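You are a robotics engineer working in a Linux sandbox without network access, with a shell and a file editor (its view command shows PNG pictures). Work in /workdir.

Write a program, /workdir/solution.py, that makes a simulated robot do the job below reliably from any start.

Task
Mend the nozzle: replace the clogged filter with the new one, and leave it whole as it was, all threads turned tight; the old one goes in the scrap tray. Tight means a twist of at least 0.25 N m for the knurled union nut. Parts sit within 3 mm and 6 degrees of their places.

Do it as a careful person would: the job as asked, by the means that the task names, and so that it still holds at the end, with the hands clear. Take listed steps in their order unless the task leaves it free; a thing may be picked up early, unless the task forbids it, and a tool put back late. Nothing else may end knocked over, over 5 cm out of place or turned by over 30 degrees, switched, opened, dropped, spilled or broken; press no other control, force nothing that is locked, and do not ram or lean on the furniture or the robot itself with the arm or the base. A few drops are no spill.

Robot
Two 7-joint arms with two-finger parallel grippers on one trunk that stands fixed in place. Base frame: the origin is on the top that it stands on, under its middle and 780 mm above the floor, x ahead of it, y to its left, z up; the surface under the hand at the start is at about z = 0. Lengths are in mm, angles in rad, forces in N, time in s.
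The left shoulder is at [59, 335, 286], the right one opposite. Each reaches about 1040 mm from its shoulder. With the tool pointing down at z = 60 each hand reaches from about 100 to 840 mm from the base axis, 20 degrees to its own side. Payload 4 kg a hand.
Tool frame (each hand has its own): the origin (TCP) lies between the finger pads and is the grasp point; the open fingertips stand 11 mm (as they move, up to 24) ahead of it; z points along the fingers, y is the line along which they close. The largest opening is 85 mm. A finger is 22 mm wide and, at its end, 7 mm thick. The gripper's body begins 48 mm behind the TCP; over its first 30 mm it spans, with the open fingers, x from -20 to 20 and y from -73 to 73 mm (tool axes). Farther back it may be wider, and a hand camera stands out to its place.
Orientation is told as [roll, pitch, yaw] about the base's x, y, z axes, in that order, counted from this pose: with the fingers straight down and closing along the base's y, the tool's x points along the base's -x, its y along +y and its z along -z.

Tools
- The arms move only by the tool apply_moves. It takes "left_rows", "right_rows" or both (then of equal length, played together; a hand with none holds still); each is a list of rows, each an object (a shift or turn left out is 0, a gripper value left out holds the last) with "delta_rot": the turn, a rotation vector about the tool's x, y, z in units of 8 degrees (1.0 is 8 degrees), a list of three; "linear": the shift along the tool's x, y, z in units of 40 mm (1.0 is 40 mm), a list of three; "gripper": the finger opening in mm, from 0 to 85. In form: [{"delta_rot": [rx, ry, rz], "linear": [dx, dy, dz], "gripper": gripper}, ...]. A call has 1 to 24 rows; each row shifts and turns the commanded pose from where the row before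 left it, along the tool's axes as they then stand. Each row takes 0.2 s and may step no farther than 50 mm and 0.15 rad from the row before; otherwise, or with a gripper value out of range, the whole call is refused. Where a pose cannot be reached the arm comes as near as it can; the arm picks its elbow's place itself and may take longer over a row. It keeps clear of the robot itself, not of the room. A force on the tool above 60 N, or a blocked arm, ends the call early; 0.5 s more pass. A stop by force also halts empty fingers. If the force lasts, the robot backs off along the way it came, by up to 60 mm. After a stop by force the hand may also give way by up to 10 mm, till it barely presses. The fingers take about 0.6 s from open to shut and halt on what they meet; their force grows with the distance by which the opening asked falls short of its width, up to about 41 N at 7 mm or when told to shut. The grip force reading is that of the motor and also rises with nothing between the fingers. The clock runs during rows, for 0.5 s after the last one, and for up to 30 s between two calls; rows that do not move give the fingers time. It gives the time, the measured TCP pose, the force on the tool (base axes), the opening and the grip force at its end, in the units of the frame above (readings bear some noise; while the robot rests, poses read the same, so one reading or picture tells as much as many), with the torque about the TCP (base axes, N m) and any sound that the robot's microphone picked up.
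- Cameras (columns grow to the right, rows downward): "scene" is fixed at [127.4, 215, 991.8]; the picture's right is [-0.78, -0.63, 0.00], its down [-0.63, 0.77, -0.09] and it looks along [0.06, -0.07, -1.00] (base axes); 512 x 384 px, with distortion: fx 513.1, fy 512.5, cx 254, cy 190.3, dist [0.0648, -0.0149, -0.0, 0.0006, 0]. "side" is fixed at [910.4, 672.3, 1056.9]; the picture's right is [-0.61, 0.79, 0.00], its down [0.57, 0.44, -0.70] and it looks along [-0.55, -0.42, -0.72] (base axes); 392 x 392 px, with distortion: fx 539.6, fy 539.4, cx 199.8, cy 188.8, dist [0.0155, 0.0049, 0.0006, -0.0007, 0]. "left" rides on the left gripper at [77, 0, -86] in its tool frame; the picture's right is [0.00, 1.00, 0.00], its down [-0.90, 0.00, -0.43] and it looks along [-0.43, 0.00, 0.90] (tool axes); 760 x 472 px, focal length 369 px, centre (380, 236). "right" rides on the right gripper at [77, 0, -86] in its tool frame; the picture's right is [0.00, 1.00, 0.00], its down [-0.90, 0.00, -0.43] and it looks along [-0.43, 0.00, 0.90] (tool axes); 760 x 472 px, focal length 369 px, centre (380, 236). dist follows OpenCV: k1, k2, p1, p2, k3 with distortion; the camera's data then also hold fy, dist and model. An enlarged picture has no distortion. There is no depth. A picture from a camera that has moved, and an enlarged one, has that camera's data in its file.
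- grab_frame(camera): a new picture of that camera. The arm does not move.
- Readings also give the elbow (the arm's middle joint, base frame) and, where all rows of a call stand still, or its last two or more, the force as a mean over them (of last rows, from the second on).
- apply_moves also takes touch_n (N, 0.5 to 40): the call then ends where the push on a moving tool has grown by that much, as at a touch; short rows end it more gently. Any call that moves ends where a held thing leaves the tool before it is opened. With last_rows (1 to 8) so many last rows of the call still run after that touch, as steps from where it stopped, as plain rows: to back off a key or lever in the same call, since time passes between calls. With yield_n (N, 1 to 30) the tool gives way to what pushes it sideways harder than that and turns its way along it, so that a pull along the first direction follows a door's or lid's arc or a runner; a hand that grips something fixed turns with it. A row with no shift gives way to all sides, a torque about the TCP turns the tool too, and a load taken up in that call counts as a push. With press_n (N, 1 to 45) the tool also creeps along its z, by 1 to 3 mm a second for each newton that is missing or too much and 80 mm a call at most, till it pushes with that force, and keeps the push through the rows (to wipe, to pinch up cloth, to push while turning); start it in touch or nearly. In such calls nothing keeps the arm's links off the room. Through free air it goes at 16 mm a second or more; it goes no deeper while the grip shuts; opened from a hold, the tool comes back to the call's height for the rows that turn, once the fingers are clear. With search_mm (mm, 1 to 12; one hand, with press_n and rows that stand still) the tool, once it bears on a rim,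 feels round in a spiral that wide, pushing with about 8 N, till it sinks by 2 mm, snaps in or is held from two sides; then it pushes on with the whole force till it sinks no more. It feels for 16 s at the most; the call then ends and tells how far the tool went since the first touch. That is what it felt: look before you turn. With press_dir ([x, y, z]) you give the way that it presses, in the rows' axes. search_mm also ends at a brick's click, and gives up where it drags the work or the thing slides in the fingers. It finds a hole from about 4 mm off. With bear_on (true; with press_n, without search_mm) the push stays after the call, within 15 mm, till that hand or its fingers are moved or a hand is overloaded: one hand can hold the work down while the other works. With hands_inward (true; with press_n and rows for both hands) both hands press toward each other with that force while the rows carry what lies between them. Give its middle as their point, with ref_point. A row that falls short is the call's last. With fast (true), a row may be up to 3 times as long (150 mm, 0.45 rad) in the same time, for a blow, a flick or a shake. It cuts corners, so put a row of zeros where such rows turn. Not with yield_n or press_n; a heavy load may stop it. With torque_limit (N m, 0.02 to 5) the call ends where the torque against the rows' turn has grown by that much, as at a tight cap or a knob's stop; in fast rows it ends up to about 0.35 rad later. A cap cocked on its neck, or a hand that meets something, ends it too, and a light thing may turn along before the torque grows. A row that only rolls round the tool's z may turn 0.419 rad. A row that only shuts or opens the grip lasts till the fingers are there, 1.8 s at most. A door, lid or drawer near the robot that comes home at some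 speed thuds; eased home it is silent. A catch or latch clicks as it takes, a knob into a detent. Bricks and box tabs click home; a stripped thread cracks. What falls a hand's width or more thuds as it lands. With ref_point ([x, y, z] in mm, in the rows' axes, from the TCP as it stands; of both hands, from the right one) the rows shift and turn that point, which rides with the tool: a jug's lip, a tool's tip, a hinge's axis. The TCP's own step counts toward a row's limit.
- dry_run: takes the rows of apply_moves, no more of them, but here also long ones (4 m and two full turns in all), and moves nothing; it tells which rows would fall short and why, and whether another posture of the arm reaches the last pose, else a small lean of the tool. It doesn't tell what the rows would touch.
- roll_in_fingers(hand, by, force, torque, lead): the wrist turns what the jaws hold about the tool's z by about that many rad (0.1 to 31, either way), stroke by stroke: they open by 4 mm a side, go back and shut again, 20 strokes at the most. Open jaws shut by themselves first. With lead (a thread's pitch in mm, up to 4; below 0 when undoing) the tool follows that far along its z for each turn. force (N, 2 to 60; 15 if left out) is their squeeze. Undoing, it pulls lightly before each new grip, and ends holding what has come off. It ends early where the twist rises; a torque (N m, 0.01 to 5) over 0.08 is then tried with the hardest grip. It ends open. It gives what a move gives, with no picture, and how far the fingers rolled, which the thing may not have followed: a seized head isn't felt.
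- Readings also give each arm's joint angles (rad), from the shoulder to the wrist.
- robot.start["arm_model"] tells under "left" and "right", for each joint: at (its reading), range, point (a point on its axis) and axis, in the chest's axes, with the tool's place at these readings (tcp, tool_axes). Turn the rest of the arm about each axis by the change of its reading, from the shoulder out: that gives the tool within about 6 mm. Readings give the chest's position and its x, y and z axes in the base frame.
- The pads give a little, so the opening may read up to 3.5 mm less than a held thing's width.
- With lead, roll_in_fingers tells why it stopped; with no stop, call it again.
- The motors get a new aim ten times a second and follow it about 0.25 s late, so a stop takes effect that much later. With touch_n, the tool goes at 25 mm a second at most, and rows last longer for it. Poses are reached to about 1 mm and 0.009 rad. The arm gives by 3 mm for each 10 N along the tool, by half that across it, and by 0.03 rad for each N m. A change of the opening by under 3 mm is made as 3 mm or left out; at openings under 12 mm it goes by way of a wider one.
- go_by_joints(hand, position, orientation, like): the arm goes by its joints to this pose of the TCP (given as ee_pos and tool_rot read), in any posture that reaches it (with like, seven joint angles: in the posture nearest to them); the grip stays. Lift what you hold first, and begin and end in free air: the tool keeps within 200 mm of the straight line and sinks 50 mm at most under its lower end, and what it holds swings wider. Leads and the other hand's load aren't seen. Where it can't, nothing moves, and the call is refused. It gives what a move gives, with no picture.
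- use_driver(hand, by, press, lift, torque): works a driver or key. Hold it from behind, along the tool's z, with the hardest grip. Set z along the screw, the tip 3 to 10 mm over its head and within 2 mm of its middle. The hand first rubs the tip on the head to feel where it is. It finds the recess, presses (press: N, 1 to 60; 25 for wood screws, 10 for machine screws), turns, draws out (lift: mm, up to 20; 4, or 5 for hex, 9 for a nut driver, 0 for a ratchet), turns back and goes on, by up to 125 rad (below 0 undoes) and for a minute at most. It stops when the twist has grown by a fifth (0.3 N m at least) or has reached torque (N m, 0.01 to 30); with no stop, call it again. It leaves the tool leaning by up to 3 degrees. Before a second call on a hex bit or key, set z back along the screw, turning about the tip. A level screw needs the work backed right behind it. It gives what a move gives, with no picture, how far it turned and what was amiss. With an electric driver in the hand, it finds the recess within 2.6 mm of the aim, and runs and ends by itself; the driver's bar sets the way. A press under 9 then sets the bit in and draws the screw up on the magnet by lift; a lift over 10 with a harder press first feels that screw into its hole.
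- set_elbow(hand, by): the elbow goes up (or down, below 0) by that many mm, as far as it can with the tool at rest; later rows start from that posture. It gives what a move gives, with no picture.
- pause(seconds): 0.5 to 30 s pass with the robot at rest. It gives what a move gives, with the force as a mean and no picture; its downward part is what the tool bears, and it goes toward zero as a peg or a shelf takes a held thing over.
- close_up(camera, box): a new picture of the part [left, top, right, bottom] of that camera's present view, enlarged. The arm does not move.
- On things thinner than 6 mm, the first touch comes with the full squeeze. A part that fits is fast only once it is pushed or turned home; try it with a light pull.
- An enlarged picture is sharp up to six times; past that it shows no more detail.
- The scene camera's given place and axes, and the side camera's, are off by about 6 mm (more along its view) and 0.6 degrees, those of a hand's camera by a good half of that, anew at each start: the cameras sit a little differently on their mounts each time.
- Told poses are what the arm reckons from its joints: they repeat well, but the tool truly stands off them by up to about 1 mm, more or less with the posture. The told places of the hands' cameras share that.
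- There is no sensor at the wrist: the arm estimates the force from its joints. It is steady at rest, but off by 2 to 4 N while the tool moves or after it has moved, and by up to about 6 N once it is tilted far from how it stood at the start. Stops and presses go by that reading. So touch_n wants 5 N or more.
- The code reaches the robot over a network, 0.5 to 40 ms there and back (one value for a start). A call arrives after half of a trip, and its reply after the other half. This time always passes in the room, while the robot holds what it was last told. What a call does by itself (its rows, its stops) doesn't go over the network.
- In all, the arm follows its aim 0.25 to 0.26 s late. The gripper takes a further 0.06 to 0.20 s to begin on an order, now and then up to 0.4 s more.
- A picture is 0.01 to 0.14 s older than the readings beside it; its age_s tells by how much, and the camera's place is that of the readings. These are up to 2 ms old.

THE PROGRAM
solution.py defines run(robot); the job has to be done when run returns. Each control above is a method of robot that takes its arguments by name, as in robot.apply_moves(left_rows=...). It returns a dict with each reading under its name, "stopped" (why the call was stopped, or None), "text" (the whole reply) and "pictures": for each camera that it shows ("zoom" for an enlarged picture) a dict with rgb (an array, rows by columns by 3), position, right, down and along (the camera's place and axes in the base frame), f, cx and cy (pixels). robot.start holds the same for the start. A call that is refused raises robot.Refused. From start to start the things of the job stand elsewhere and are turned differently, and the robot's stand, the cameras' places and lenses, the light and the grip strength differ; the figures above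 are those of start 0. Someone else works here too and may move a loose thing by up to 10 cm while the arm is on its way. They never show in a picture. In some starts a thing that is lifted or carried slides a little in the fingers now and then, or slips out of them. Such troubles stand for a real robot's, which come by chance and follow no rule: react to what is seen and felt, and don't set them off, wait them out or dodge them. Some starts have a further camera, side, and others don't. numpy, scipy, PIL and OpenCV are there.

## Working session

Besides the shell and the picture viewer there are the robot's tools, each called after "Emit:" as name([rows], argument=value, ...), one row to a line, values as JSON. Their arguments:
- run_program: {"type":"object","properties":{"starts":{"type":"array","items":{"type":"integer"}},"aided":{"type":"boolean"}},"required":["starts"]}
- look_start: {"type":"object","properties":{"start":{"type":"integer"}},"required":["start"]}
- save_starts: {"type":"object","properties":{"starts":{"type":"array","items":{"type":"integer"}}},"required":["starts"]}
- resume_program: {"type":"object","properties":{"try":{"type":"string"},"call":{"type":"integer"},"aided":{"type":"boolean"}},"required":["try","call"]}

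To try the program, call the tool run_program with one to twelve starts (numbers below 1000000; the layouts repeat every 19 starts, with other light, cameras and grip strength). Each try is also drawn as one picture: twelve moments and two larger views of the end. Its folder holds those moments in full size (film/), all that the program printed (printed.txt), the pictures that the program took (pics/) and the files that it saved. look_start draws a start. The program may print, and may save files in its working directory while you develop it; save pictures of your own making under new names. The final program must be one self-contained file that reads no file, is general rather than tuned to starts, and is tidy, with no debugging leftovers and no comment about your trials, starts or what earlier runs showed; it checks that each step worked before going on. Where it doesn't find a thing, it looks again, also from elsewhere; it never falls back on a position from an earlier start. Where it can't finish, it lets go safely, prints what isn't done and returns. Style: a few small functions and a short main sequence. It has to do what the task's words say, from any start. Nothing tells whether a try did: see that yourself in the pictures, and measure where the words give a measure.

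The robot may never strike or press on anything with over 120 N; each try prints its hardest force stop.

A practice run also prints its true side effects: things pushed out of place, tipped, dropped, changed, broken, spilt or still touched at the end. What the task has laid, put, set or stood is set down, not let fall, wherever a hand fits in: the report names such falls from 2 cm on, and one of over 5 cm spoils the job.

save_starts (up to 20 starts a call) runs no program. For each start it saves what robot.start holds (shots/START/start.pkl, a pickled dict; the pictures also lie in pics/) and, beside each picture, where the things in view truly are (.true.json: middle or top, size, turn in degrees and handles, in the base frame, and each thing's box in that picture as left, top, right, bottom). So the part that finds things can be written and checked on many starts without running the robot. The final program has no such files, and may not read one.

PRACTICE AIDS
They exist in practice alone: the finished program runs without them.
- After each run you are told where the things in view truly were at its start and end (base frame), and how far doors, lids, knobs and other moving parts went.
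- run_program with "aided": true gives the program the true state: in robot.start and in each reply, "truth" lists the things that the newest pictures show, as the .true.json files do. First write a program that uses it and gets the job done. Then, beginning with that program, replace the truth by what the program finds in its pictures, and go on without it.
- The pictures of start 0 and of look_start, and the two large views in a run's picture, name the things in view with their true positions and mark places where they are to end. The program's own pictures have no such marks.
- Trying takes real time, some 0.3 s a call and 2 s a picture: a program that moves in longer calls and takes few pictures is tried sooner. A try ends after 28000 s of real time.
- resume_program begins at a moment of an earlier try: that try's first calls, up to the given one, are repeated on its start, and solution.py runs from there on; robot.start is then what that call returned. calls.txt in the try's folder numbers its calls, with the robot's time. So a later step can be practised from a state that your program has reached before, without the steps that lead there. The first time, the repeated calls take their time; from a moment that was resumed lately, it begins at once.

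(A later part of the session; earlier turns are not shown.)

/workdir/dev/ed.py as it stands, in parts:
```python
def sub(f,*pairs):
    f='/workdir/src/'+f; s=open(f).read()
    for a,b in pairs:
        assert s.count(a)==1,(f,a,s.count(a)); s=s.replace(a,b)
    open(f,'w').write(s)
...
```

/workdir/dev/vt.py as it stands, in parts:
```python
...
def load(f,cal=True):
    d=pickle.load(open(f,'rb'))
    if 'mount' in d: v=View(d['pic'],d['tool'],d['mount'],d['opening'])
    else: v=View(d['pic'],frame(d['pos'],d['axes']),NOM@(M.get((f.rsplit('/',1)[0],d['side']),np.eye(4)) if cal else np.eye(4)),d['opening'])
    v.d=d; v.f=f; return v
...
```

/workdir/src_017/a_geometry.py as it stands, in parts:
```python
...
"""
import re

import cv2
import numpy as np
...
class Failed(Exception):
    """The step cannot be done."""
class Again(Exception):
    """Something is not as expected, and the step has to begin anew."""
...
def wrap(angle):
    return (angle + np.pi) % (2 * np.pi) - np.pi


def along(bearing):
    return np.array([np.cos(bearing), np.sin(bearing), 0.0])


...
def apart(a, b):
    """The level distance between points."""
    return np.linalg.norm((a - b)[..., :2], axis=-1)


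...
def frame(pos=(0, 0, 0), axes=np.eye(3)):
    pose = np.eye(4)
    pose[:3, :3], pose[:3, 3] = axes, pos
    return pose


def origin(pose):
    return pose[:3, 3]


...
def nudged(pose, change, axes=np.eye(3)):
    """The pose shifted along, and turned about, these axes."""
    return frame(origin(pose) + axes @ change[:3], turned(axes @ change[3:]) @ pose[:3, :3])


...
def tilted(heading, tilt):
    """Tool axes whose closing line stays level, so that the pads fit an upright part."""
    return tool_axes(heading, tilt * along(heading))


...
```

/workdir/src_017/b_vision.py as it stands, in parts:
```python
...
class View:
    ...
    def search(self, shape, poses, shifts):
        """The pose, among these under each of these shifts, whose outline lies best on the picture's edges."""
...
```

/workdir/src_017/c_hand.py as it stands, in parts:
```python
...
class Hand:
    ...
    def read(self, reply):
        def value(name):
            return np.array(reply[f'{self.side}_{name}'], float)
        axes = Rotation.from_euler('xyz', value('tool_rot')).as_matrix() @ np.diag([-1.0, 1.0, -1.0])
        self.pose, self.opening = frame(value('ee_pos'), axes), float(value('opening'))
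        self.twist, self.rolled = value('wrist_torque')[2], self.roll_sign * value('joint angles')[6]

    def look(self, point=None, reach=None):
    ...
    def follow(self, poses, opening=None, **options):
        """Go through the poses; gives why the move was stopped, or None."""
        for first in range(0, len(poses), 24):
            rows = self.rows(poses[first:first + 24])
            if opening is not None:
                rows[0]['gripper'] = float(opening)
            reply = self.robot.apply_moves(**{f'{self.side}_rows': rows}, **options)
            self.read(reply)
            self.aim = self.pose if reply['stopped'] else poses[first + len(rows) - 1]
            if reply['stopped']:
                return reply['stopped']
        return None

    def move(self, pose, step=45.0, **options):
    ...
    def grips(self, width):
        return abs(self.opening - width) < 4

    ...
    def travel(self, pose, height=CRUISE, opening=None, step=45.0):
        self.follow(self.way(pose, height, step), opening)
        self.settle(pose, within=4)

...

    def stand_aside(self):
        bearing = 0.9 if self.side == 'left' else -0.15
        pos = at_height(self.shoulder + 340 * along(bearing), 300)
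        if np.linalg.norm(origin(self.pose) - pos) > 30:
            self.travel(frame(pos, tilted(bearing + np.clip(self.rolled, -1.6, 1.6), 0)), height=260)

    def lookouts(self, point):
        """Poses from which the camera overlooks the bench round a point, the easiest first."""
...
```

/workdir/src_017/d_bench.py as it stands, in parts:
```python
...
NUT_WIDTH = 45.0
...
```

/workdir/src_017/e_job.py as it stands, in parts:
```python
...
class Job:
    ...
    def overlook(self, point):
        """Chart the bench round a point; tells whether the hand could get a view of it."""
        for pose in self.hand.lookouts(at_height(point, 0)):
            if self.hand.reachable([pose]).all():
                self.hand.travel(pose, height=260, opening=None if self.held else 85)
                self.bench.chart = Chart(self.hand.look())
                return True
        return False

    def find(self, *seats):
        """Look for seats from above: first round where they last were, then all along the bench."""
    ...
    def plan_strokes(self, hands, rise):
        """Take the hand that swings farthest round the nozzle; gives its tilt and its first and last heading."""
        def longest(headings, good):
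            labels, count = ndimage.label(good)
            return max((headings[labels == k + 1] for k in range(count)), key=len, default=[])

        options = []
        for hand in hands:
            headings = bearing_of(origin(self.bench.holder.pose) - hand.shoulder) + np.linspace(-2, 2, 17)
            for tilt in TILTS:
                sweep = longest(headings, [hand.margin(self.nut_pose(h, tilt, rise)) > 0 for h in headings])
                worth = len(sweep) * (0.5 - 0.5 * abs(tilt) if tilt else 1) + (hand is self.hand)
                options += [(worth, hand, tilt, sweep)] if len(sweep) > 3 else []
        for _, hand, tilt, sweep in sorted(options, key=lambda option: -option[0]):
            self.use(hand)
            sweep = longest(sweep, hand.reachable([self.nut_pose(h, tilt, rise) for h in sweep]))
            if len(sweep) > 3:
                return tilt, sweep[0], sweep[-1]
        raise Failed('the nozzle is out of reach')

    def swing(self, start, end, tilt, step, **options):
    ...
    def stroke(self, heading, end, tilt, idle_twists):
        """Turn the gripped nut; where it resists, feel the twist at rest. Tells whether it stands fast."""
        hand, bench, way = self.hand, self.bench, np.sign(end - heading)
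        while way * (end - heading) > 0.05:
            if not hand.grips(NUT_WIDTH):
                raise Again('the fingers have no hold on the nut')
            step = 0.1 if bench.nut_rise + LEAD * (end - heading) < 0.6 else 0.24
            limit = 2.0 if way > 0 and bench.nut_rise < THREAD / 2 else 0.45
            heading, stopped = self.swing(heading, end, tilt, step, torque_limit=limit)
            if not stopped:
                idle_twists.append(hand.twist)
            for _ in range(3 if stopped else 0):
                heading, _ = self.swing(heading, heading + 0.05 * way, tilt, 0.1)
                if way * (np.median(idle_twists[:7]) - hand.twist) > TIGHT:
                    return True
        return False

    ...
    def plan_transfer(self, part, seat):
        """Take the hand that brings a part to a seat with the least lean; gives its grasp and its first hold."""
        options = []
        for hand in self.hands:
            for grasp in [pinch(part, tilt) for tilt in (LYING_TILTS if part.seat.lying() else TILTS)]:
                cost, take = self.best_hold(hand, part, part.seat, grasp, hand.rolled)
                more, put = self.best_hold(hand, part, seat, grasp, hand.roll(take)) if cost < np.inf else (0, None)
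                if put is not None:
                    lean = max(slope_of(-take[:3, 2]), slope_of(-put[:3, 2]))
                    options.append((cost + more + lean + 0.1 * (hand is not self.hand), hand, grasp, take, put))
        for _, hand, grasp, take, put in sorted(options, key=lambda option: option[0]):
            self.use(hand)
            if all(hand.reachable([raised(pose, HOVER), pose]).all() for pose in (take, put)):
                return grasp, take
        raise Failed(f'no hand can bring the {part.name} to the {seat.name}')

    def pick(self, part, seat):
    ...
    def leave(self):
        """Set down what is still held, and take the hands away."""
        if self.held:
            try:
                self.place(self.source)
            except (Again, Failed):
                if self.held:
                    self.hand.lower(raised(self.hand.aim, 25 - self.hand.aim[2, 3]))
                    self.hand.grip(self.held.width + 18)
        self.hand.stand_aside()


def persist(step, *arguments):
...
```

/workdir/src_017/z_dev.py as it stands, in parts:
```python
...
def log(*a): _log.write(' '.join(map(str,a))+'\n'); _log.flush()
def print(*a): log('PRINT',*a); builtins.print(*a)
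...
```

View /workdir/runs/020_start77/film.png

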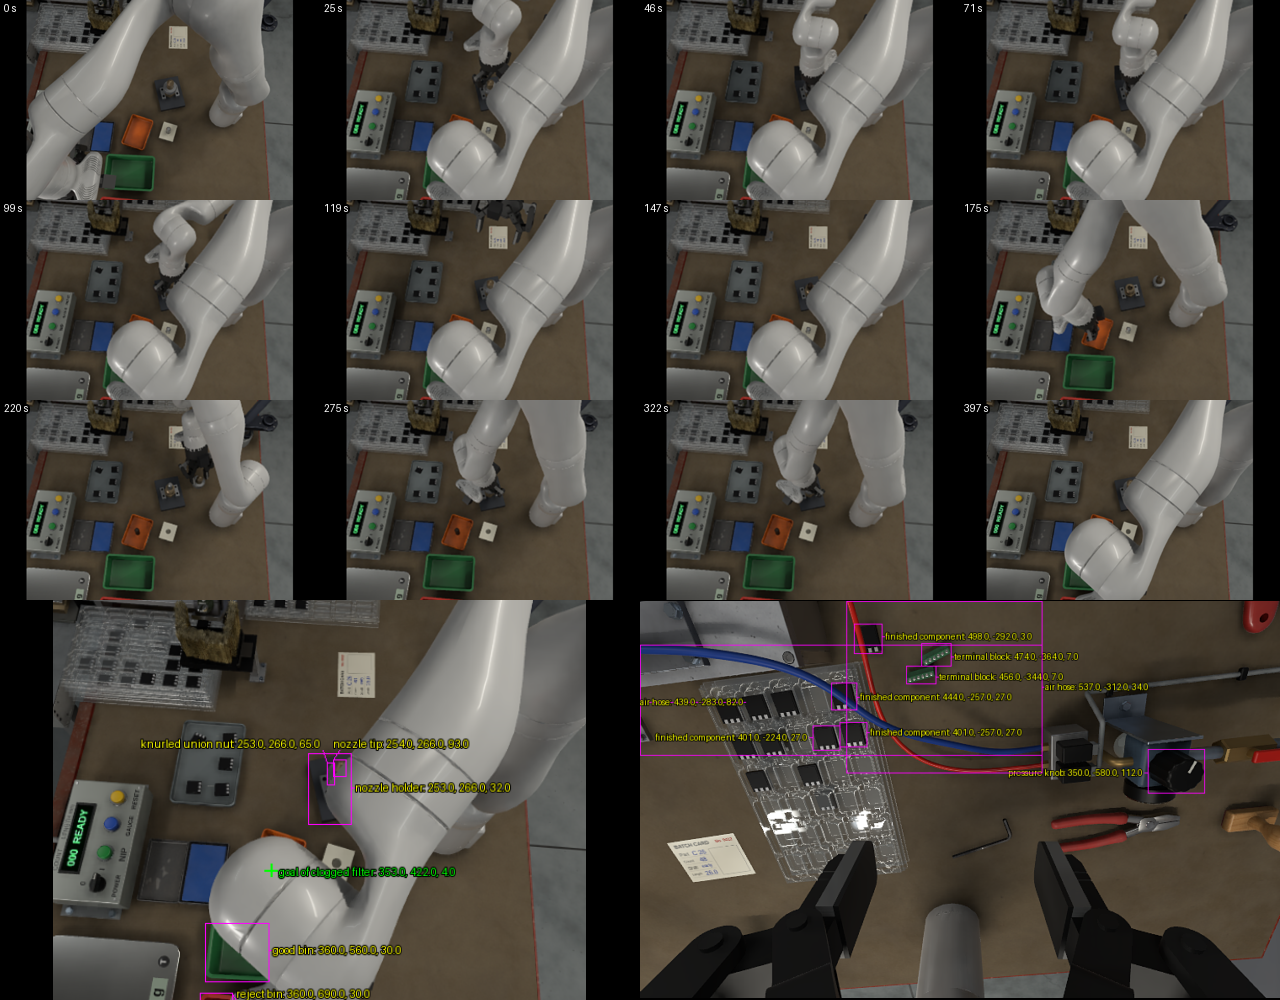

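```bash
cd /workdir && python - <<'EOF'
import glob,re,pickle
import numpy as np
for d in sorted(glob.glob('runs/017*')+glob.glob('runs/020*')):
    q={'l':[],'r':[]}
    for l in open(d+'/log.txt'):
        m=re.match(r'  t(\S+) (\w) .* q3 (\S+)',l)
        if m: q[m[2]].append(float(m[3]))
    print(d[5:],{k:(v[0],min(v),max(v),v[-1]) for k,v in q.items()})
s=pickle.load(open('shots/1/start.pkl','rb'))
print(s['arm_model']['right']['range'], s['right_joint angles'], s['arm_model']['left']['range'], s['left_joint angles'])
print(s['arm_model']['right']['axis'],s['arm_model']['right']['point'])
EOF
grep -E "^  t[0-9.]+ r|>>" runs/020_start77/log.txt | sed -E 's/ F\[[^]]*\] Tz[^ ]*//' | cut -c1-80 | head -75 | awk 'NR%2==0'
```

```text
017_start57 {'l': (0.405, -0.091, 0.405, 0.372), 'r': (0.113, -1.281, 1.011, -0.829)}
017_start65 {'l': (-1.143, -1.525, 1.136, 1.136), 'r': (-0.663, -0.663, -0.243, -0.243)}
017_start66 {'l': (1.44, -1.696, 1.44, -0.375), 'r': (-0.045, -1.775, 0.726, -1.775)}
017_start68 {'l': (0.902, -1.548, 0.902, -0.216), 'r': (-0.147, -1.513, 0.932, -1.513)}
017_start70 {'l': (0.67, -1.637, 1.079, 0.229), 'r': (0.012, 0.012, 0.49, 0.49)}
017_start71 {'l': (0.021, -0.627, 0.021, -0.126), 'r': (0.01, -1.148, 1.178, -0.955)}
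017_start72 {'l': (0.539, -0.26, 0.539, 0.483), 'r': (0.08, -0.937, 1.096, -0.342)}
017_start73 {'l': (0.915, -1.52, 0.915, 0.168), 'r': (-0.178, -1.456, 0.894, -1.456)}
017_start74 {'l': (0.326, -0.206, 0.436, 0.436), 'r': (0.014, -0.133, 0.806, 0.806)}
017_start75 {'l': (0.611, 0.028, 0.611, 0.48), 'r': (0.037, -1.246, 0.92, -0.621)}
020_start77 {'l': (0.387, -0.564, 0.531, 0.494), 'r': (0.007, -0.426, 1.735, 1.499)}
020_start78 {'l': (-0.827, -1.422, 0.309, 0.269), 'r': (-0.723, -1.738, 0.45, -1.738)}
020_start79 {'l': (0.658, 0.195, 0.658, 0.642), 'r': (0.026, -1.236, 1.131, -0.911)}
020_start80 {'l': (1.093, 0.476, 1.093, 0.976), 'r': (0.014, -1.41, 1.019, -1.41)}
020_start81 {'l': (0.885, -0.164, 1.035, 0.7), 'r': (0.033, -0.412, 1.667, 1.487)}
020_start82 {'l': (0.466, -0.106, 0.878, 0.878), 'r': (0.035, -1.066, 1.297, -0.487)}
020_start83 {'l': (1.15, -1.595, 1.15, -0.007), 'r': (-0.195, -1.611, 0.831, -1.611)}
020_start86 {'l': (1.023, -1.593, 1.471, 0.157), 'r': (0.021, 0.021, 0.48, 0.48)}
020_start88 {'l': (-1.272, -1.491, 0.009, 0.009), 'r': (-0.691, -1.742, 0.393, -1.742)}
020_start90 {'l': (0.45, -0.161, 0.45, 0.309), 'r': (0.01, -1.143, 1.159, -0.75)}
020_start93 {'l': (0.497, -0.185, 0.497, 0.435), 'r': (0.051, 0.051, 0.527, 0.527)}
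020_start94 {'l': (0.468, -0.079, 0.468, 0.379), 'r': (-0.01, -1.257, 0.906, -0.796)}
[[-3.05433, 3.05433], [-2.19911, 2.19911], [-3.05433, 3.05433], [0.03491, 2.53073], [-3.05433, 3.05433], [-2.04204, 2.04204], [-3.05433, 3.05433]] [0.906, 0.487, 0.014, 1.356, -0.007, 1.297, 2.251] [[-3.05433, 3.05433], [-2.19911, 2.19911], [-3.05433, 3.05433], [0.03491, 2.53073], [-3.05433, 3.05433], [-2.04204, 2.04204], [-3.05433, 3.05433]] [-0.119, 0.276, 0.475, 1.702, -0.133, 1.197, -2.515]
[[0.0, 0.0, 1.0], [-0.7865, 0.6176, 0.0], [-0.2893, -0.3684, -0.8835], [-0.7785, 0.6276, -0.0068], [-0.6058, -0.7486, 0.2696], [-0.7772, 0.6292, 0.0006], [-0.0005, -0.0017, 1.0]] [[60.0, -330.0, -128.3], [64.2, -333.3, 0.0], [130.1, -259.7, 185.9], [186.0, -178.2, 371.7], [307.3, -18.2, 315.5], [371.3, 61.2, 286.9], [371.3, 61.6, 119.5]]
>> find ['nozzle holder', 'filter stand', 'scrap tray'] 
>> plan_strokes ['', ''] 
>> plan_strokes ['', ''] 
  t18.7 r p[254.4 263.8 152.2] h1.27 l0.005 o85.1 q3 0.398 q7 0.194  
  t25.1 r p[253.5 265.9 152.1] h-0.73 l0.003 o66.1 q3 0.81 q7 -1.639  
  t28.4 r p[253.7 265.9  77.7] h-0.73 l0.002 o66.1 q3 0.785 q7 -1.592  
  t34.2 r p[253.8 265.5  79.1] h-3.02 l0.005 o45.9 q3 -0.426 q7 1.784  nut [253,
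  t39.1 r p[253.  266.2  80.3] h-0.74 l0.000 o58.5 q3 1.002 q7 -1.517  
  t44.5 r p[254.1 265.5  81.1] h-3.01 l0.005 o44.5 q3 -0.398 q7 1.799  nut [253,
  t50.5 r p[253.4 265.4  81.1] h-0.74 l0.002 o58.0 q3 1.045 q7 -1.492  
  t56.7 r p[253.6 265.6  82.4] h-3.02 l0.003 o45.6 q3 -0.335 q7 1.829  nut [253,
  t62.3 r p[253.5 266.1  84.1] h-0.74 l0.005 o58.5 q3 1.021 q7 -1.503  
  t64.7 r p[254.  265.4  80.7] h-0.73 l0.005 o45.6 q3 1.018 q7 -1.508  
  t71.1 r p[253.4 265.4  82.5] h-3.02 l0.003 o58.0 q3 -0.384 q7 1.801  
  t76.7 r p[253.5 265.7  82.6] h-0.74 l0.002 o44.8 q3 1.157 q7 -1.464  
  t81.7 r p[253.9 265.8  84.7] h-3.02 l0.005 o58.0 q3 -0.351 q7 1.827  
  t87.0 r p[254.  265.5  83.7] h-0.74 l0.004 o45.9 q3 0.951 q7 -1.531  
  t94.6 r p[253.6 265.8  86.1] h-3.02 l0.004 o58.5 q3 -0.382 q7 1.806  
  t100.0 r p[253.5 265.9  85.5] h-0.73 l0.004 o45.6 q3 1.091 q7 -1.484  
  t105.0 r p[254.  266.2  87.1] h-3.02 l0.000 o58.5 q3 -0.361 q7 1.824  
  t110.8 r p[253.6 266.   86.1] h-0.73 l0.002 o45.6 q3 0.913 q7 -1.55  
  t113.0 r p[253.5 266.1  86.1] h-0.10 l0.005 o66.1 q3 0.775 q7 -0.977  
  t118.7 r p[246.7 251.4 370.7] h1.26 l0.394 o85.1 q3 0.644 q7 0.244  
>> calibrate [] 
  t123.1 r p[253.8 265.1 149.3] h1.57 l0.005 o44.0 q3 0.511 q7 0.546  
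  t126.2 r p[253.3 265.1 110.6] h1.57 l0.005 o23.2 q3 0.49 q7 0.557  
>> place ['table'] 
  t131.9 r p[147.8 211.1  86. ] h0.79 l0.008 o23.2 q3 0.661 q7 -0.192  tip [148,
  t132.7 r p[147.7 210.7  86.2] h0.79 l0.009 o23.2 q3 0.663 q7 -0.201  tip [148,
  t134.7 r p[147.6 211.9  67.1] h0.79 l0.005 o23.2 q3 0.641 q7 -0.182  tip [148,
  t136.1 r p[147.5 210.9  66.7] h0.79 l0.009 o23.2 q3 0.637 q7 -0.175  tip [148,
  t136.8 r p[147.6 210.9  66.7] h0.79 l0.009 o23.2 q3 0.637 q7 -0.175  
  t139.6 r p[147.6 210.6  46.5] h0.79 l0.005 o39.5 q3 0.616 q7 -0.171  tip [148,
  t141.4 r p[147.7 210.9  91.7] h0.79 l0.005 o70.8 q3 0.639 q7 -0.208  
  t147.2 r p[ 393.7 -379.   303.5] h-0.36 l0.009 o70.8 q3 1.735 q7 -0.483  
>> plan_strokes ['', ''] 
>> check_held ['scrap tray', ''] 
```

```bash
cd /workdir && grep -E " 14[1-7]\.[0-9] s" runs/020_start77/calls.txt; cat > solution.py <<'EOF'
import numpy as np
def show(t,r,s='right'): print(t,r['time_s'],r[s+'_ee_pos'],r[s+'_tool_rot'],r[s+'_joint angles'],r[s+'_elbow'],r['stopped'],[l[:200] for l in r['text'].split('\n') if not l.startswith(('left','right_','chest','time_s'))])
def run(robot):
    r=robot.pause(seconds=0.5); show('now',r)
    for s in ('right','left'):
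        q=np.array(r[s+'_joint angles']); show(s,r,s)
        for k in range(2):
            like=[q[0]-q[2],abs(q[1]),0,q[3],0,q[5],q[6]]
            r=robot.go_by_joints(hand=s,position=r[s+'_ee_pos'],orientation=r[s+'_tool_rot'],like=[float(v) for v in like]); show('after',r,s)
EOF
```

```text
77 141.4 s apply_moves
78 141.4 s close_up
79 147.2 s apply_moves
80 147.2 s dry_run
81 147.2 s dry_run
82 147.3 s dry_run
```

Emit:
resume_program(try="020_start77", call=79, aided=true)

```text
start 77: the program ran to its end; ended at 158 s after 5 calls; force stops 0; side effects: none; picture: runs/021_start77/film.png
truly, at the start (base frame, mm): nozzle holder middle [253.0, 266.0, 32.0], turned -73.0 degrees; new filter middle [248.0, 410.0, 27.0], turned -103.0 degrees; nozzle tip middle [253.0, 266.0, 93.0], turned -73.0 degrees; knurled union nut middle [253.0, 266.0, 65.0], turned -73.0 degrees; scrap tray top [353.0, 422.0, 4.0], turned -104.0 degrees; first near bristle tips middle [464.0, 44.0, 147.0], slid to -0.0 (shut 0.0, open 28.0); second near bristle tips middle [464.0, 12.0, 147.0], slid to -0.0 (shut 0.0, open 28.0); near nipper jaw middle [507.0, 18.0, 171.0], turned to 7.0 degrees (shut 0.0, open 7.0); first left bristle tips middle [483.0, 69.0, 148.0], slid to -0.0 (shut 0.0, open 28.0); far nipper jaw middle [517.0, 18.0, 171.0], turned to 7.0 degrees (shut 0.0, open 7.0); first near bristle tuft middle [464.0, 44.0, 115.0], turned to 0.0 degrees (shut 0.0, open 50.0); second near bristle tuft middle [464.0, 12.0, 115.0], turned to -0.0 degrees (shut 0.0, open 50.0); second left bristle tips middle [517.0, 65.0, 148.0], slid to -0.0 (shut 0.0, open 28.0); first left bristle tuft middle [483.0, 69.0, 116.0], turned to 0.0 degrees (shut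 0.0, open 50.0); first far bristle tips middle [546.0, 50.0, 148.0], slid to -0.0 (shut 0.0, open 28.0); second left bristle tuft middle [517.0, 65.0, 116.0], turned to 0.0 degrees (shut 0.0, open 50.0)
truly, at the end (base frame, mm): nozzle holder middle [253.0, 266.0, 32.0], turned -73.0 degrees; new filter middle [248.0, 410.0, 27.0], turned -103.0 degrees; nozzle tip middle [148.0, 212.0, 29.0], turned -119.0 degrees; knurled union nut middle [148.0, 212.0, 11.0], turned 76.0 degrees; clogged filter middle [253.0, 266.0, 71.0], turned -73.0 degrees; scrap tray top [353.0, 422.0, 4.0], turned -104.0 degrees; air hose middle [439.0, -283.0, 82.0]; pressure knob middle [350.0, -580.0, 112.0], turned to 200.0 degrees (shut 0.0, open 280.0); good bin middle [360.0, 560.0, 30.0], turned -88.0 degrees; finished component middle [401.0, -257.0, 27.0], turned -90.0 degrees; terminal block middle [456.0, -344.0, 7.0], turned -82.0 degrees; finished component middle [444.0, -257.0, 27.0], turned -91.0 degrees; terminal block middle [474.0, -364.0, 7.0], turned -72.0 degrees; reject bin middle [360.0, 690.0, 30.0], turned -90.0 degrees; air hose middle [537.0, -312.0, 34.0]; finished component middle [401.0, -224.0, 27.0], turned -91.0 degrees
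truly, parts that move: first near bristle tips slides from 0 (shut) to 28 (open) mm: -0 at the start, -0 to -0 on the way, -0 at the end; second near bristle tips slides from 0 (shut) to 28 (open) mm: -0 at the start, -0 to -0 on the way, -0 at the end; near nipper jaw turns from 0 (shut) to 7 (open) degrees: 7 at the start, 7 to 7 on the way, 7 at the end; first left bristle tips slides from 0 (shut) to 28 (open) mm: -0 at the start, -0 to -0 on the way, -0 at the end; far nipper jaw turns from 0 (shut) to 7 (open) degrees: 7 at the start, 7 to 7 on the way, 7 at the end; first near bristle tuft turns from 0 (shut) to 50 (open) degrees: 0 at the start, 0 to 0 on the way, 0 at the end; second near bristle tuft turns from 0 (shut) to 50 (open) degrees: -0 at the start, -0 to -0 on the way, -0 at the end; second left bristle tips slides from 0 (shut) to 28 (open) mm: -0 at the start, -0 to -0 on the way, -0 at the end
now 148.2 [394.1, -379.2, 303.5] [0.007, 0.005, 2.779] [1.791, -0.241, 1.735, 1.812, 0.255, 1.299, -0.483] [93.1, -418.9, 695.9] None []
right 148.2 [394.1, -379.2, 303.5] [0.007, 0.005, 2.779] [1.791, -0.241, 1.735, 1.812, 0.255, 1.299, -0.483] [93.1, -418.9, 695.9] None []
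after 154.6 [394.3, -379.5, 303.9] [0.004, 0.009, 2.78] [-0.084, 0.08, 0.066, 1.785, 0.0, 1.267, -0.211] [94.0, -338.0, 705.1] None []
after 155.3 [394.3, -379.4, 303.8] [0.004, 0.009, 2.78] [-0.084, 0.082, 0.066, 1.785, 0.0, 1.267, -0.211] [94.0, -338.0, 705.1] None []
left 155.3 [271.7, 595.7, 300.1] [0.003, -0.001, -2.218] [-0.668, 0.091, 0.262, 1.789, -0.028, 1.265, 0.016] [87.9, 359.0, 704.9] None []
after 157.5 [271.5, 595.9, 300.0] [0.003, -0.001, -2.218] [-0.883, 0.094, 0.026, 1.784, -0.007, 1.264, -0.012] [81.0, 363.8, 705.3] None []
after 158.2 [271.6, 595.8, 299.9] [0.003, -0.001, -2.218] [-0.881, 0.094, 0.026, 1.784, -0.005, 1.264, -0.012] [81.0, 363.8, 705.3] None []
```

```bash
cd /workdir && python - <<'EOF'
exec(open('dev/ed.py').read())
sub('a_geometry.py', ("import re\n", "import re\nfrom contextlib import suppress\n"))
sub('c_hand.py',
 ("""        axes = Rotation.from_euler('xyz', value('tool_rot')).as_matrix() @ np.diag([-1.0, 1.0, -1.0])
        self.pose, self.opening = frame(value('ee_pos'), axes), float(value('opening'))
        self.twist, self.rolled = value('wrist_torque')[2], self.roll_sign * value('joint angles')[6]
""", """        self.angles, self.joints = value('tool_rot').tolist(), value('joint angles').tolist()
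        axes = Rotation.from_euler('xyz', self.angles).as_matrix() @ np.diag([-1.0, 1.0, -1.0])
        self.pose, self.opening = frame(value('ee_pos'), axes), float(value('opening'))
        self.twist, self.rolled = value('wrist_torque')[2], self.roll_sign * self.joints[6]
"""),
 ("""    def stand_aside(self):
""", """    def unwind(self):
        \"\"\"Where the first and third joints have wound up against each other, turn them back; the tool stays.\"\"\"
        first, second, third, fourth, _, sixth, last = self.joints
        if abs(third) > 0.8:
            with suppress(self.robot.Refused):
                self.read(self.robot.go_by_joints(
                    hand=self.side, position=origin(self.pose).tolist(), orientation=self.angles,
                    like=[wrap(first - third), abs(second), 0, fourth, 0, sixth, last]))
                self.aim = self.pose

    def stand_aside(self):
"""),
 ("""            self.travel(frame(pos, tilted(bearing + np.clip(self.rolled, -1.6, 1.6), 0)), height=260)
""", """            self.travel(frame(pos, tilted(bearing + np.clip(self.rolled, -1.6, 1.6), 0)), height=260)
            self.unwind()
"""))
sub('e_job.py',
 ("        raise Failed('the nozzle is out of reach')\n", "        self.hand.stand_aside()\n        raise Again('no hand can swing round the nozzle')\n"),
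 ("        raise Failed(f'no hand can bring the {part.name} to the {seat.name}')\n", "        self.hand.stand_aside()\n        raise Again(f'no hand can bring the {part.name} to the {seat.name}')\n"))
EOF
grep -n "commanded" runs/0*/printed.txt | cut -c1-260 | sed -E 's/^[^ ]* //' | grep -o "the commanded pose[^']*" | sort | uniq -c | head; grep -h "out of reach" runs/0*/printed.txt | cut -c1-500 | head -3
```

```text
(no output)
```

```bash
cd /workdir && n=$(grep -n "PRINT The right hand" runs/020_start77/log.txt | head -1 | cut -d: -f1); sed -n "$((n+8)),$((n+16))p" runs/020_start77/log.txt | cut -c1-200; python - <<'EOF'
import glob,re,collections
c=collections.Counter()
for f in glob.glob('/workdir/runs/*/log.txt')+glob.glob('/workdir/runs/*/printed.txt'):
    for l in open(f,errors='ignore'):
        m=re.search(r"(out of reach.*)",l)
        if m: c[re.sub(r'[\d.]+','N',m[1])[:260]]+=1
for k,v in c.most_common(8): print(v,k)
EOF
```

```text
  DRY right [0 0 0 0 0 0 0 0 0 0 0 0 0 0] [250.14 265.99  81.64]
  DRY right [0 0 0 0 0 0 0 0 0 0 0 0 0 0] [254.86 264.18  81.64]
  DRY right [0 0 0 0 0 0 0 0 0 0 0 0 0] [249.38 265.1   81.37]
  DRY right [0 0 0 0 0 0 0 0 0 0 0 0] [248.98 263.86  81.02]
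  t254.4 r p[ 396.6 -381.5  300.9] h-0.12 l0.004 o65.5 F[-1.5, 0.7, -2.0] Tz0.03 q3 1.499 q7 -0.518  
<< plan_strokes left (np.float64(0.2617993877991494), np.float64(-1.5709716554564048), np.float64(0.9290283445435951)) rise 8.00
>> calibrate [] 
  t257.5 l p[254.1 269.2 152. ] h0.93 l0.265 o66.4 F[-2.0, 0.6, 0.9] Tz0.03 q3 -0.031 q7 -0.689  
  PIC v28_sight.pkl
2 out of reach, approached as far as the arm can: row N (row N: joint N at its end (N is at the sho'] 
2 out of reach, approached as far as the arm can: row N (row N: joint N at its end (N is at the shoul'] 
```

```bash
cd /workdir && python - <<'EOF'
exec(open('dev/ed.py').read())
sub('c_hand.py',
 ('''"""Go through the poses; gives why the move was stopped, or None."""''', '''"""Go through the poses; tells whether the move was stopped or fell short."""'''),
 ("""            self.aim = self.pose if reply['stopped'] else poses[first + len(rows) - 1]
            if reply['stopped']:
                return reply['stopped']
        return None
""", """            self.aim = poses[first + len(rows) - 1]
            if reply['stopped'] or np.linalg.norm(origin(self.aim) - origin(self.pose)) > 20:
                self.aim = self.pose
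                return True
        return False
"""))
sub('e_job.py',
 ("""        while way * (end - heading) > 0.05:
            if not hand.grips(NUT_WIDTH):
""", """        for _ in range(30):
            if way * (end - heading) < 0.05:
                return False
            if not hand.grips(NUT_WIDTH):
"""),
 ("""                    return True
        return False

    def strokes(""", """                    return True
        raise Again('the hand did not get round the nozzle')

    def strokes("""))
EOF
awk 'length>120{print FILENAME": "FNR": "length}' src/[a-e]_*.py; cat src/*.py > solution.py; python -c "import ast;ast.parse(open('solution.py').read())"
```

```text
(no output)
```

Emit:
run_program(starts=[77,81,85,87], aided=true)

```text
start 77: the program ran to its end; ended at 335 s after 193 calls; force stops 0; side effects: none; picture: runs/022_start77/film.png
truly, at the start (base frame, mm): nozzle holder middle [253.0, 266.0, 32.0], turned -73.0 degrees; new filter middle [248.0, 410.0, 27.0], turned -103.0 degrees; nozzle tip middle [253.0, 266.0, 93.0], turned -73.0 degrees; knurled union nut middle [253.0, 266.0, 65.0], turned -73.0 degrees; scrap tray top [353.0, 422.0, 4.0], turned -104.0 degrees; first near bristle tips middle [464.0, 44.0, 147.0], slid to -0.0 (shut 0.0, open 28.0); second near bristle tips middle [464.0, 12.0, 147.0], slid to -0.0 (shut 0.0, open 28.0); near nipper jaw middle [507.0, 18.0, 171.0], turned to 7.0 degrees (shut 0.0, open 7.0); first left bristle tips middle [483.0, 69.0, 148.0], slid to -0.0 (shut 0.0, open 28.0); far nipper jaw middle [517.0, 18.0, 171.0], turned to 7.0 degrees (shut 0.0, open 7.0); first near bristle tuft middle [464.0, 44.0, 115.0], turned to 0.0 degrees (shut 0.0, open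 50.0); second near bristle tuft middle [464.0, 12.0, 115.0], turned to -0.0 degrees (shut 0.0, open 50.0); second left bristle tips middle [517.0, 65.0, 148.0], slid to -0.0 (shut 0.0, open 28.0); first left bristle tuft middle [483.0, 69.0, 116.0], turned to 0.0 degrees (shut 0.0, open 50.0); first far bristle tips middle [546.0, 50.0, 148.0], slid to -0.0 (shut 0.0, open 28.0); second left bristle tuft middle [517.0, 65.0, 116.0], turned to 0.0 degrees (shut 0.0, open 50.0)
truly, at the end (base frame, mm): nozzle holder middle [253.0, 266.0, 32.0], turned -73.0 degrees; new filter middle [254.0, 266.0, 71.0], turned -151.0 degrees; nozzle tip middle [253.0, 266.0, 93.0], turned -149.0 degrees; knurled union nut middle [253.0, 266.0, 65.0], turned 34.0 degrees; scrap tray top [353.0, 422.0, 4.0], turned -104.0 degrees; air hose middle [439.0, -283.0, 82.0]; pressure knob middle [350.0, -580.0, 112.0], turned to 200.0 degrees (shut 0.0, open 280.0); good bin middle [360.0, 560.0, 30.0], turned -88.0 degrees; finished component middle [401.0, -257.0, 27.0], turned -90.0 degrees; terminal block middle [456.0, -344.0, 7.0], turned -82.0 degrees; finished component middle [444.0, -257.0, 27.0], turned -91.0 degrees; terminal block middle [474.0, -364.0, 7.0], turned -72.0 degrees; reject bin middle [360.0, 690.0, 30.0], turned -90.0 degrees; air hose middle [537.0, -312.0, 34.0]; finished component middle [401.0, -224.0, 27.0], turned -91.0 degrees; finished component middle [498.0, -292.0, 3.0], turned -88.0 degrees
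truly, parts that move: first near bristle tips slides from 0 (shut) to 28 (open) mm: -0 at the start, -0 to -0 on the way, -0 at the end; second near bristle tips slides from 0 (shut) to 28 (open) mm: -0 at the start, -0 to -0 on the way, -0 at the end; near nipper jaw turns from 0 (shut) to 7 (open) degrees: 7 at the start, 7 to 7 on the way, 7 at the end; first left bristle tips slides from 0 (shut) to 28 (open) mm: -0 at the start, -0 to -0 on the way, -0 at the end; far nipper jaw turns from 0 (shut) to 7 (open) degrees: 7 at the start, 7 to 7 on the way, 7 at the end; first near bristle tuft turns from 0 (shut) to 50 (open) degrees: 0 at the start, 0 to 0 on the way, 0 at the end; second near bristle tuft turns from 0 (shut) to 50 (open) degrees: -0 at the start, -0 to -0 on the way, -0 at the end; second left bristle tips slides from 0 (shut) to 28 (open) mm: -0 at the start, -0 to -0 on the way, -0 at the end
The nozzle is mended.

start 81: the program ran to its end; ended at 328 s after 194 calls; force stops 0; side effects: none; picture: runs/022_start81/film.png
truly, at the start (base frame, mm): nozzle holder middle [242.0, 254.0, 32.0], turned -39.0 degrees; new filter middle [211.0, 400.0, 27.0], turned -68.0 degrees; nozzle tip middle [242.0, 254.0, 93.0], turned -39.0 degrees; knurled union nut middle [242.0, 254.0, 65.0], turned -39.0 degrees; scrap tray top [347.0, 408.0, 4.0], turned -83.0 degrees; first near bristle tips middle [464.0, 44.0, 147.0], slid to -0.0 (shut 0.0, open 28.0); second near bristle tips middle [464.0, 12.0, 147.0], slid to -0.0 (shut 0.0, open 28.0); first left bristle tips middle [483.0, 69.0, 148.0], slid to -0.0 (shut 0.0, open 28.0); near nipper jaw middle [507.0, 18.0, 171.0], turned to 7.0 degrees (shut 0.0, open 7.0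); far nipper jaw middle [517.0, 18.0, 171.0], turned to 7.0 degrees (shut 0.0, open 7.0); first near bristle tuft middle [464.0, 44.0, 115.0], turned to 0.0 degrees (shut 0.0, open 50.0); second left bristle tips middle [517.0, 65.0, 148.0], slid to -0.0 (shut 0.0, open 28.0); second near bristle tuft middle [464.0, 12.0, 115.0], turned to -0.0 degrees (shut 0.0, open 50.0); first left bristle tuft middle [483.0, 69.0, 116.0], turned to 0.0 degrees (shut 0.0, open 50.0); first far bristle tips middle [546.0, 50.0, 148.0], slid to -0.0 (shut 0.0, open 28.0); second left bristle tuft middle [517.0, 65.0, 116.0], turned to 0.0 degrees (shut 0.0, open 50.0)
truly, at the end (base frame, mm): nozzle holder middle [242.0, 254.0, 32.0], turned -41.0 degrees; new filter middle [242.0, 254.0, 71.0], turned -85.0 degrees; nozzle tip middle [242.0, 254.0, 93.0], turned -43.0 degrees; knurled union nut middle [242.0, 254.0, 65.0], turned 139.0 degrees; clogged filter middle [349.0, 407.0, 27.0], turned -9.0 degrees; scrap tray top [347.0, 408.0, 4.0], turned -83.0 degrees; air hose middle [439.0, -283.0, 82.0]; pressure knob middle [350.0, -580.0, 112.0], turned to 200.0 degrees (shut 0.0, open 280.0); good bin middle [360.0, 560.0, 30.0], turned -88.0 degrees; finished component middle [401.0, -257.0, 27.0], turned -90.0 degrees; terminal block middle [456.0, -344.0, 7.0], turned -82.0 degrees; terminal block middle [474.0, -364.0, 7.0], turned -72.0 degrees; finished component middle [444.0, -257.0, 27.0], turned -91.0 degrees; reject bin middle [360.0, 690.0, 30.0], turned -90.0 degrees; air hose middle [537.0, -312.0, 34.0]; finished component middle [401.0, -224.0, 27.0], turned -91.0 degrees
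truly, parts that move: first near bristle tips slides from 0 (shut) to 28 (open) mm: -0 at the start, -0 to -0 on the way, -0 at the end; second near bristle tips slides from 0 (shut) to 28 (open) mm: -0 at the start, -0 to -0 on the way, -0 at the end; first left bristle tips slides from 0 (shut) to 28 (open) mm: -0 at the start, -0 to -0 on the way, -0 at the end; near nipper jaw turns from 0 (shut) to 7 (open) degrees: 7 at the start, 7 to 7 on the way, 7 at the end; far nipper jaw turns from 0 (shut) to 7 (open) degrees: 7 at the start, 7 to 7 on the way, 7 at the end; first near bristle tuft turns from 0 (shut) to 50 (open) degrees: 0 at the start, 0 to 0 on the way, 0 at the end; second left bristle tips slides from 0 (shut) to 28 (open) mm: -0 at the start, -0 to -0 on the way, -0 at the end; second near bristle tuft turns from 0 (shut) to 50 (open) degrees: -0 at the start, -0 to -0 on the way, -0 at the end
The nozzle is mended.

start 85: the program ran to its end; ended at 353 s after 231 calls; force stops 0; side effects: none; picture: runs/022_start85/film.png
truly, at the start (base frame, mm): nozzle holder middle [158.0, 19.0, 32.0], turned -151.0 degrees; new filter middle [242.0, 191.0, 27.0], turned -87.0 degrees; nozzle tip middle [158.0, 19.0, 93.0], turned -151.0 degrees; knurled union nut middle [158.0, 19.0, 65.0], turned -151.0 degrees; scrap tray top [357.0, 164.0, 4.0], turned 77.0 degrees; first left bristle tips middle [483.0, -131.0, 148.0], slid to -0.0 (shut 0.0, open 28.0); first near bristle tips middle [464.0, -156.0, 147.0], slid to -0.0 (shut 0.0, open 28.0); first left bristle tuft middle [483.0, -131.0, 116.0], turned to 0.0 degrees (shut 0.0, open 50.0); second left bristle tips middle [517.0, -135.0, 148.0], slid to -0.0 (shut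 0.0, open 28.0); first near bristle tuft middle [464.0, -156.0, 115.0], turned to 0.0 degrees (shut 0.0, open 50.0); second near bristle tips middle [464.0, -188.0, 147.0], slid to -0.0 (shut 0.0, open 28.0); near nipper jaw middle [507.0, -182.0, 171.0], turned to 7.0 degrees (shut 0.0, open 7.0); far nipper jaw middle [517.0, -182.0, 171.0], turned to 7.0 degrees (shut 0.0, open 7.0); second left bristle tuft middle [517.0, -135.0, 116.0], turned to 0.0 degrees (shut 0.0, open 50.0); first far bristle tips middle [546.0, -150.0, 148.0], slid to -0.0 (shut 0.0, open 28.0); second near bristle tuft middle [464.0, -188.0, 115.0], turned to -0.0 degrees (shut 0.0, open 50.0)
truly, at the end (base frame, mm): nozzle holder middle [158.0, 19.0, 32.0], turned -151.0 degrees; new filter middle [159.0, 19.0, 71.0], turned -133.0 degrees; nozzle tip middle [158.0, 19.0, 93.0], turned -77.0 degrees; knurled union nut middle [158.0, 19.0, 65.0], turned 108.0 degrees; clogged filter middle [358.0, 166.0, 27.0], turned -121.0 degrees; scrap tray top [357.0, 164.0, 4.0], turned 77.0 degrees; air hose middle [439.0, -483.0, 82.0]; second near bristle tips middle [464.0, -188.0, 147.0], slid to -0.0 (shut 0.0, open 28.0); near nipper jaw middle [507.0, -182.0, 171.0], turned to 7.0 degrees (shut 0.0, open 7.0); far nipper jaw middle [517.0, -182.0, 171.0], turned to 7.0 degrees (shut 0.0, open 7.0); finished component middle [401.0, -358.0, 27.0], turned -89.0 degrees; second near bristle tuft middle [464.0, -188.0, 115.0], turned to -0.0 degrees (shut 0.0, open 50.0); finished component middle [358.0, -391.0, 27.0], turned -88.0 degrees; finished component middle [401.0, -424.0, 27.0], turned -91.0 degrees; finished component middle [444.0, -391.0, 27.0], turned -88.0 degrees; first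 near bristle tips middle [464.0, -156.0, 147.0], slid to -0.0 (shut 0.0, open 28.0)
truly, parts that move: first left bristle tips slides from 0 (shut) to 28 (open) mm: -0 at the start, -0 to -0 on the way, -0 at the end; first near bristle tips slides from 0 (shut) to 28 (open) mm: -0 at the start, -0 to -0 on the way, -0 at the end; first left bristle tuft turns from 0 (shut) to 50 (open) degrees: 0 at the start, 0 to 0 on the way, 0 at the end; second left bristle tips slides from 0 (shut) to 28 (open) mm: -0 at the start, -0 to -0 on the way, -0 at the end; first near bristle tuft turns from 0 (shut) to 50 (open) degrees: 0 at the start, 0 to 0 on the way, 0 at the end; second near bristle tips slides from 0 (shut) to 28 (open) mm: -0 at the start, -0 to -0 on the way, -0 at the end; near nipper jaw turns from 0 (shut) to 7 (open) degrees: 7 at the start, 7 to 7 on the way, 7 at the end; far nipper jaw turns from 0 (shut) to 7 (open) degrees: 7 at the start, 7 to 7 on the way, 7 at the end
The nozzle is mended.

start 87: the program ran to its end; ended at 326 s after 202 calls; force stops 0; side effects: none; picture: runs/022_start87/film.png
truly, at the start (base frame, mm): nozzle holder middle [308.0, 1.0, 32.0], turned -115.0 degrees; new filter middle [209.0, 185.0, 27.0], turned -67.0 degrees; nozzle tip middle [308.0, 1.0, 93.0], turned -115.0 degrees; knurled union nut middle [308.0, 1.0, 65.0], turned -115.0 degrees; scrap tray top [317.0, 166.0, 4.0], turned -95.0 degrees; near nipper jaw middle [457.0, -232.0, 171.0], turned to 7.0 degrees (shut 0.0, open 7.0); far nipper jaw middle [467.0, -232.0, 171.0], turned to 7.0 degrees (shut 0.0, open 7.0); first left bristle tips middle [433.0, -181.0, 148.0], slid to -0.0 (shut 0.0, open 28.0); second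 left bristle tips middle [467.0, -185.0, 148.0], slid to -0.0 (shut 0.0, open 28.0); first near bristle tips middle [414.0, -206.0, 147.0], slid to -0.0 (shut 0.0, open 28.0); first far bristle tips middle [496.0, -200.0, 148.0], slid to -0.0 (shut 0.0, open 28.0); second near bristle tips middle [414.0, -238.0, 147.0], slid to -0.0 (shut 0.0, open 28.0); second far bristle tips middle [502.0, -231.0, 148.0], slid to -0.0 (shut 0.0, open 28.0); first left bristle tuft middle [433.0, -181.0, 116.0], turned to 0.0 degrees (shut 0.0, open 50.0); second left bristle tuft middle [467.0, -185.0, 116.0], turned to 0.0 degrees (shut 0.0, open 50.0); first near bristle tuft middle [414.0, -206.0, 115.0], turned to 0.0 degrees (shut 0.0, open 50.0)
truly, at the end (base frame, mm): nozzle holder middle [308.0, 1.0, 32.0], turned -115.0 degrees; new filter middle [308.0, 2.0, 71.0], turned -112.0 degrees; nozzle tip middle [308.0, 2.0, 93.0], turned -99.0 degrees; knurled union nut middle [308.0, 1.0, 65.0], turned 84.0 degrees; clogged filter middle [318.0, 168.0, 27.0], turned -100.0 degrees; scrap tray top [317.0, 166.0, 4.0], turned -95.0 degrees; near nipper jaw middle [457.0, -232.0, 171.0], turned to 7.0 degrees (shut 0.0, open 7.0); far nipper jaw middle [467.0, -232.0, 171.0], turned to 7.0 degrees (shut 0.0, open 7.0); second near bristle tips middle [414.0, -238.0, 147.0], slid to -0.0 (shut 0.0, open 28.0); first near bristle tips middle [414.0, -206.0, 147.0], slid to -0.0 (shut 0.0, open 28.0); second near bristle tuft middle [414.0, -238.0, 115.0], turned to -0.0 degrees (shut 0.0, open 50.0); second far bristle tips middle [502.0, -231.0, 148.0], slid to -0.0 (shut 0.0, open 28.0); first left bristle tips middle [433.0, -181.0, 148.0], slid to -0.0 (shut 0.0, open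 28.0); first near bristle tuft middle [414.0, -206.0, 115.0], turned to 0.0 degrees (shut 0.0, open 50.0); first far bristle tips middle [496.0, -200.0, 148.0], slid to -0.0 (shut 0.0, open 28.0); second left bristle tips middle [467.0, -185.0, 148.0], slid to -0.0 (shut 0.0, open 28.0)
truly, parts that move: near nipper jaw turns from 0 (shut) to 7 (open) degrees: 7 at the start, 7 to 7 on the way, 7 at the end; far nipper jaw turns from 0 (shut) to 7 (open) degrees: 7 at the start, 7 to 7 on the way, 7 at the end; first left bristle tips slides from 0 (shut) to 28 (open) mm: -0 at the start, -0 to -0 on the way, -0 at the end; second left bristle tips slides from 0 (shut) to 28 (open) mm: -0 at the start, -0 to -0 on the way, -0 at the end; first near bristle tips slides from 0 (shut) to 28 (open) mm: -0 at the start, -0 to -0 on the way, -0 at the end; first far bristle tips slides from 0 (shut) to 28 (open) mm: -0 at the start, -0 to -0 on the way, -0 at the end; second near bristle tips slides from 0 (shut) to 28 (open) mm: -0 at the start, -0 to -0 on the way, -0 at the end; second far bristle tips slides from 0 (shut) to 28 (open) mm: -0 at the start, -0 to -0 on the way, -0 at the end
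The nozzle is mended.
```

```bash
cd /workdir && rm -rf src_022 && cp -r src src_022 && cat > dev/shift.py <<'EOF'

# development only: pretend that things stood elsewhere before
import random
_seen=set()
def _shift(s,seat,key):
    if key in _seen: return
    _seen.add(key); b=s.bench
    rnd=random.Random(int(b.stand.pose[0,3]*1000)+len(_seen))
    for _ in range(500):
        d=rnd.uniform(30,100)*along(rnd.uniform(0,7)); p=origin(seat.pose)+d
        others=[o for o in {b.holder,b.stand,b.tray,b.tip.seat} if o is not seat and o is not None]
        if 140<p[0]<370 and all(apart(p,origin(o.pose))>100 for o in others) and apart(p,s.hand.posts).min()>130:
            seat.pose=nudged(seat.pose,[*d,0,0,rnd.uniform(-.5,.5)]); log('SHIFT',key,seat.name,d); return
_un=Job.undo_nut; _tf=Job.transfer
def _dun(s): _shift(s,s.bench.holder,'undo'); return _un(s)
def _dtf(s,part,seat):
    b=s.bench
    if part is b.old: _shift(s,b.tray,'tray')
    if part is b.new: _shift(s,b.stand,'stand')
    if part is b.tip and seat is b.holder and part.seat is not None and part.seat is not seat: _shift(s,part.seat,'tip')
    return _tf(s,part,seat)
_pl=Job.place
def _dpl(s,seat):
    if seat is s.bench.holder and s.held is s.bench.new: _shift(s,seat,'holder2')
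    return _pl(s,seat)
Job.undo_nut=_dun; Job.transfer=_dtf; Job.place=_dpl
EOF
cat src/*.py dev/shift.py > solution.py
```

```text
(no output)
```

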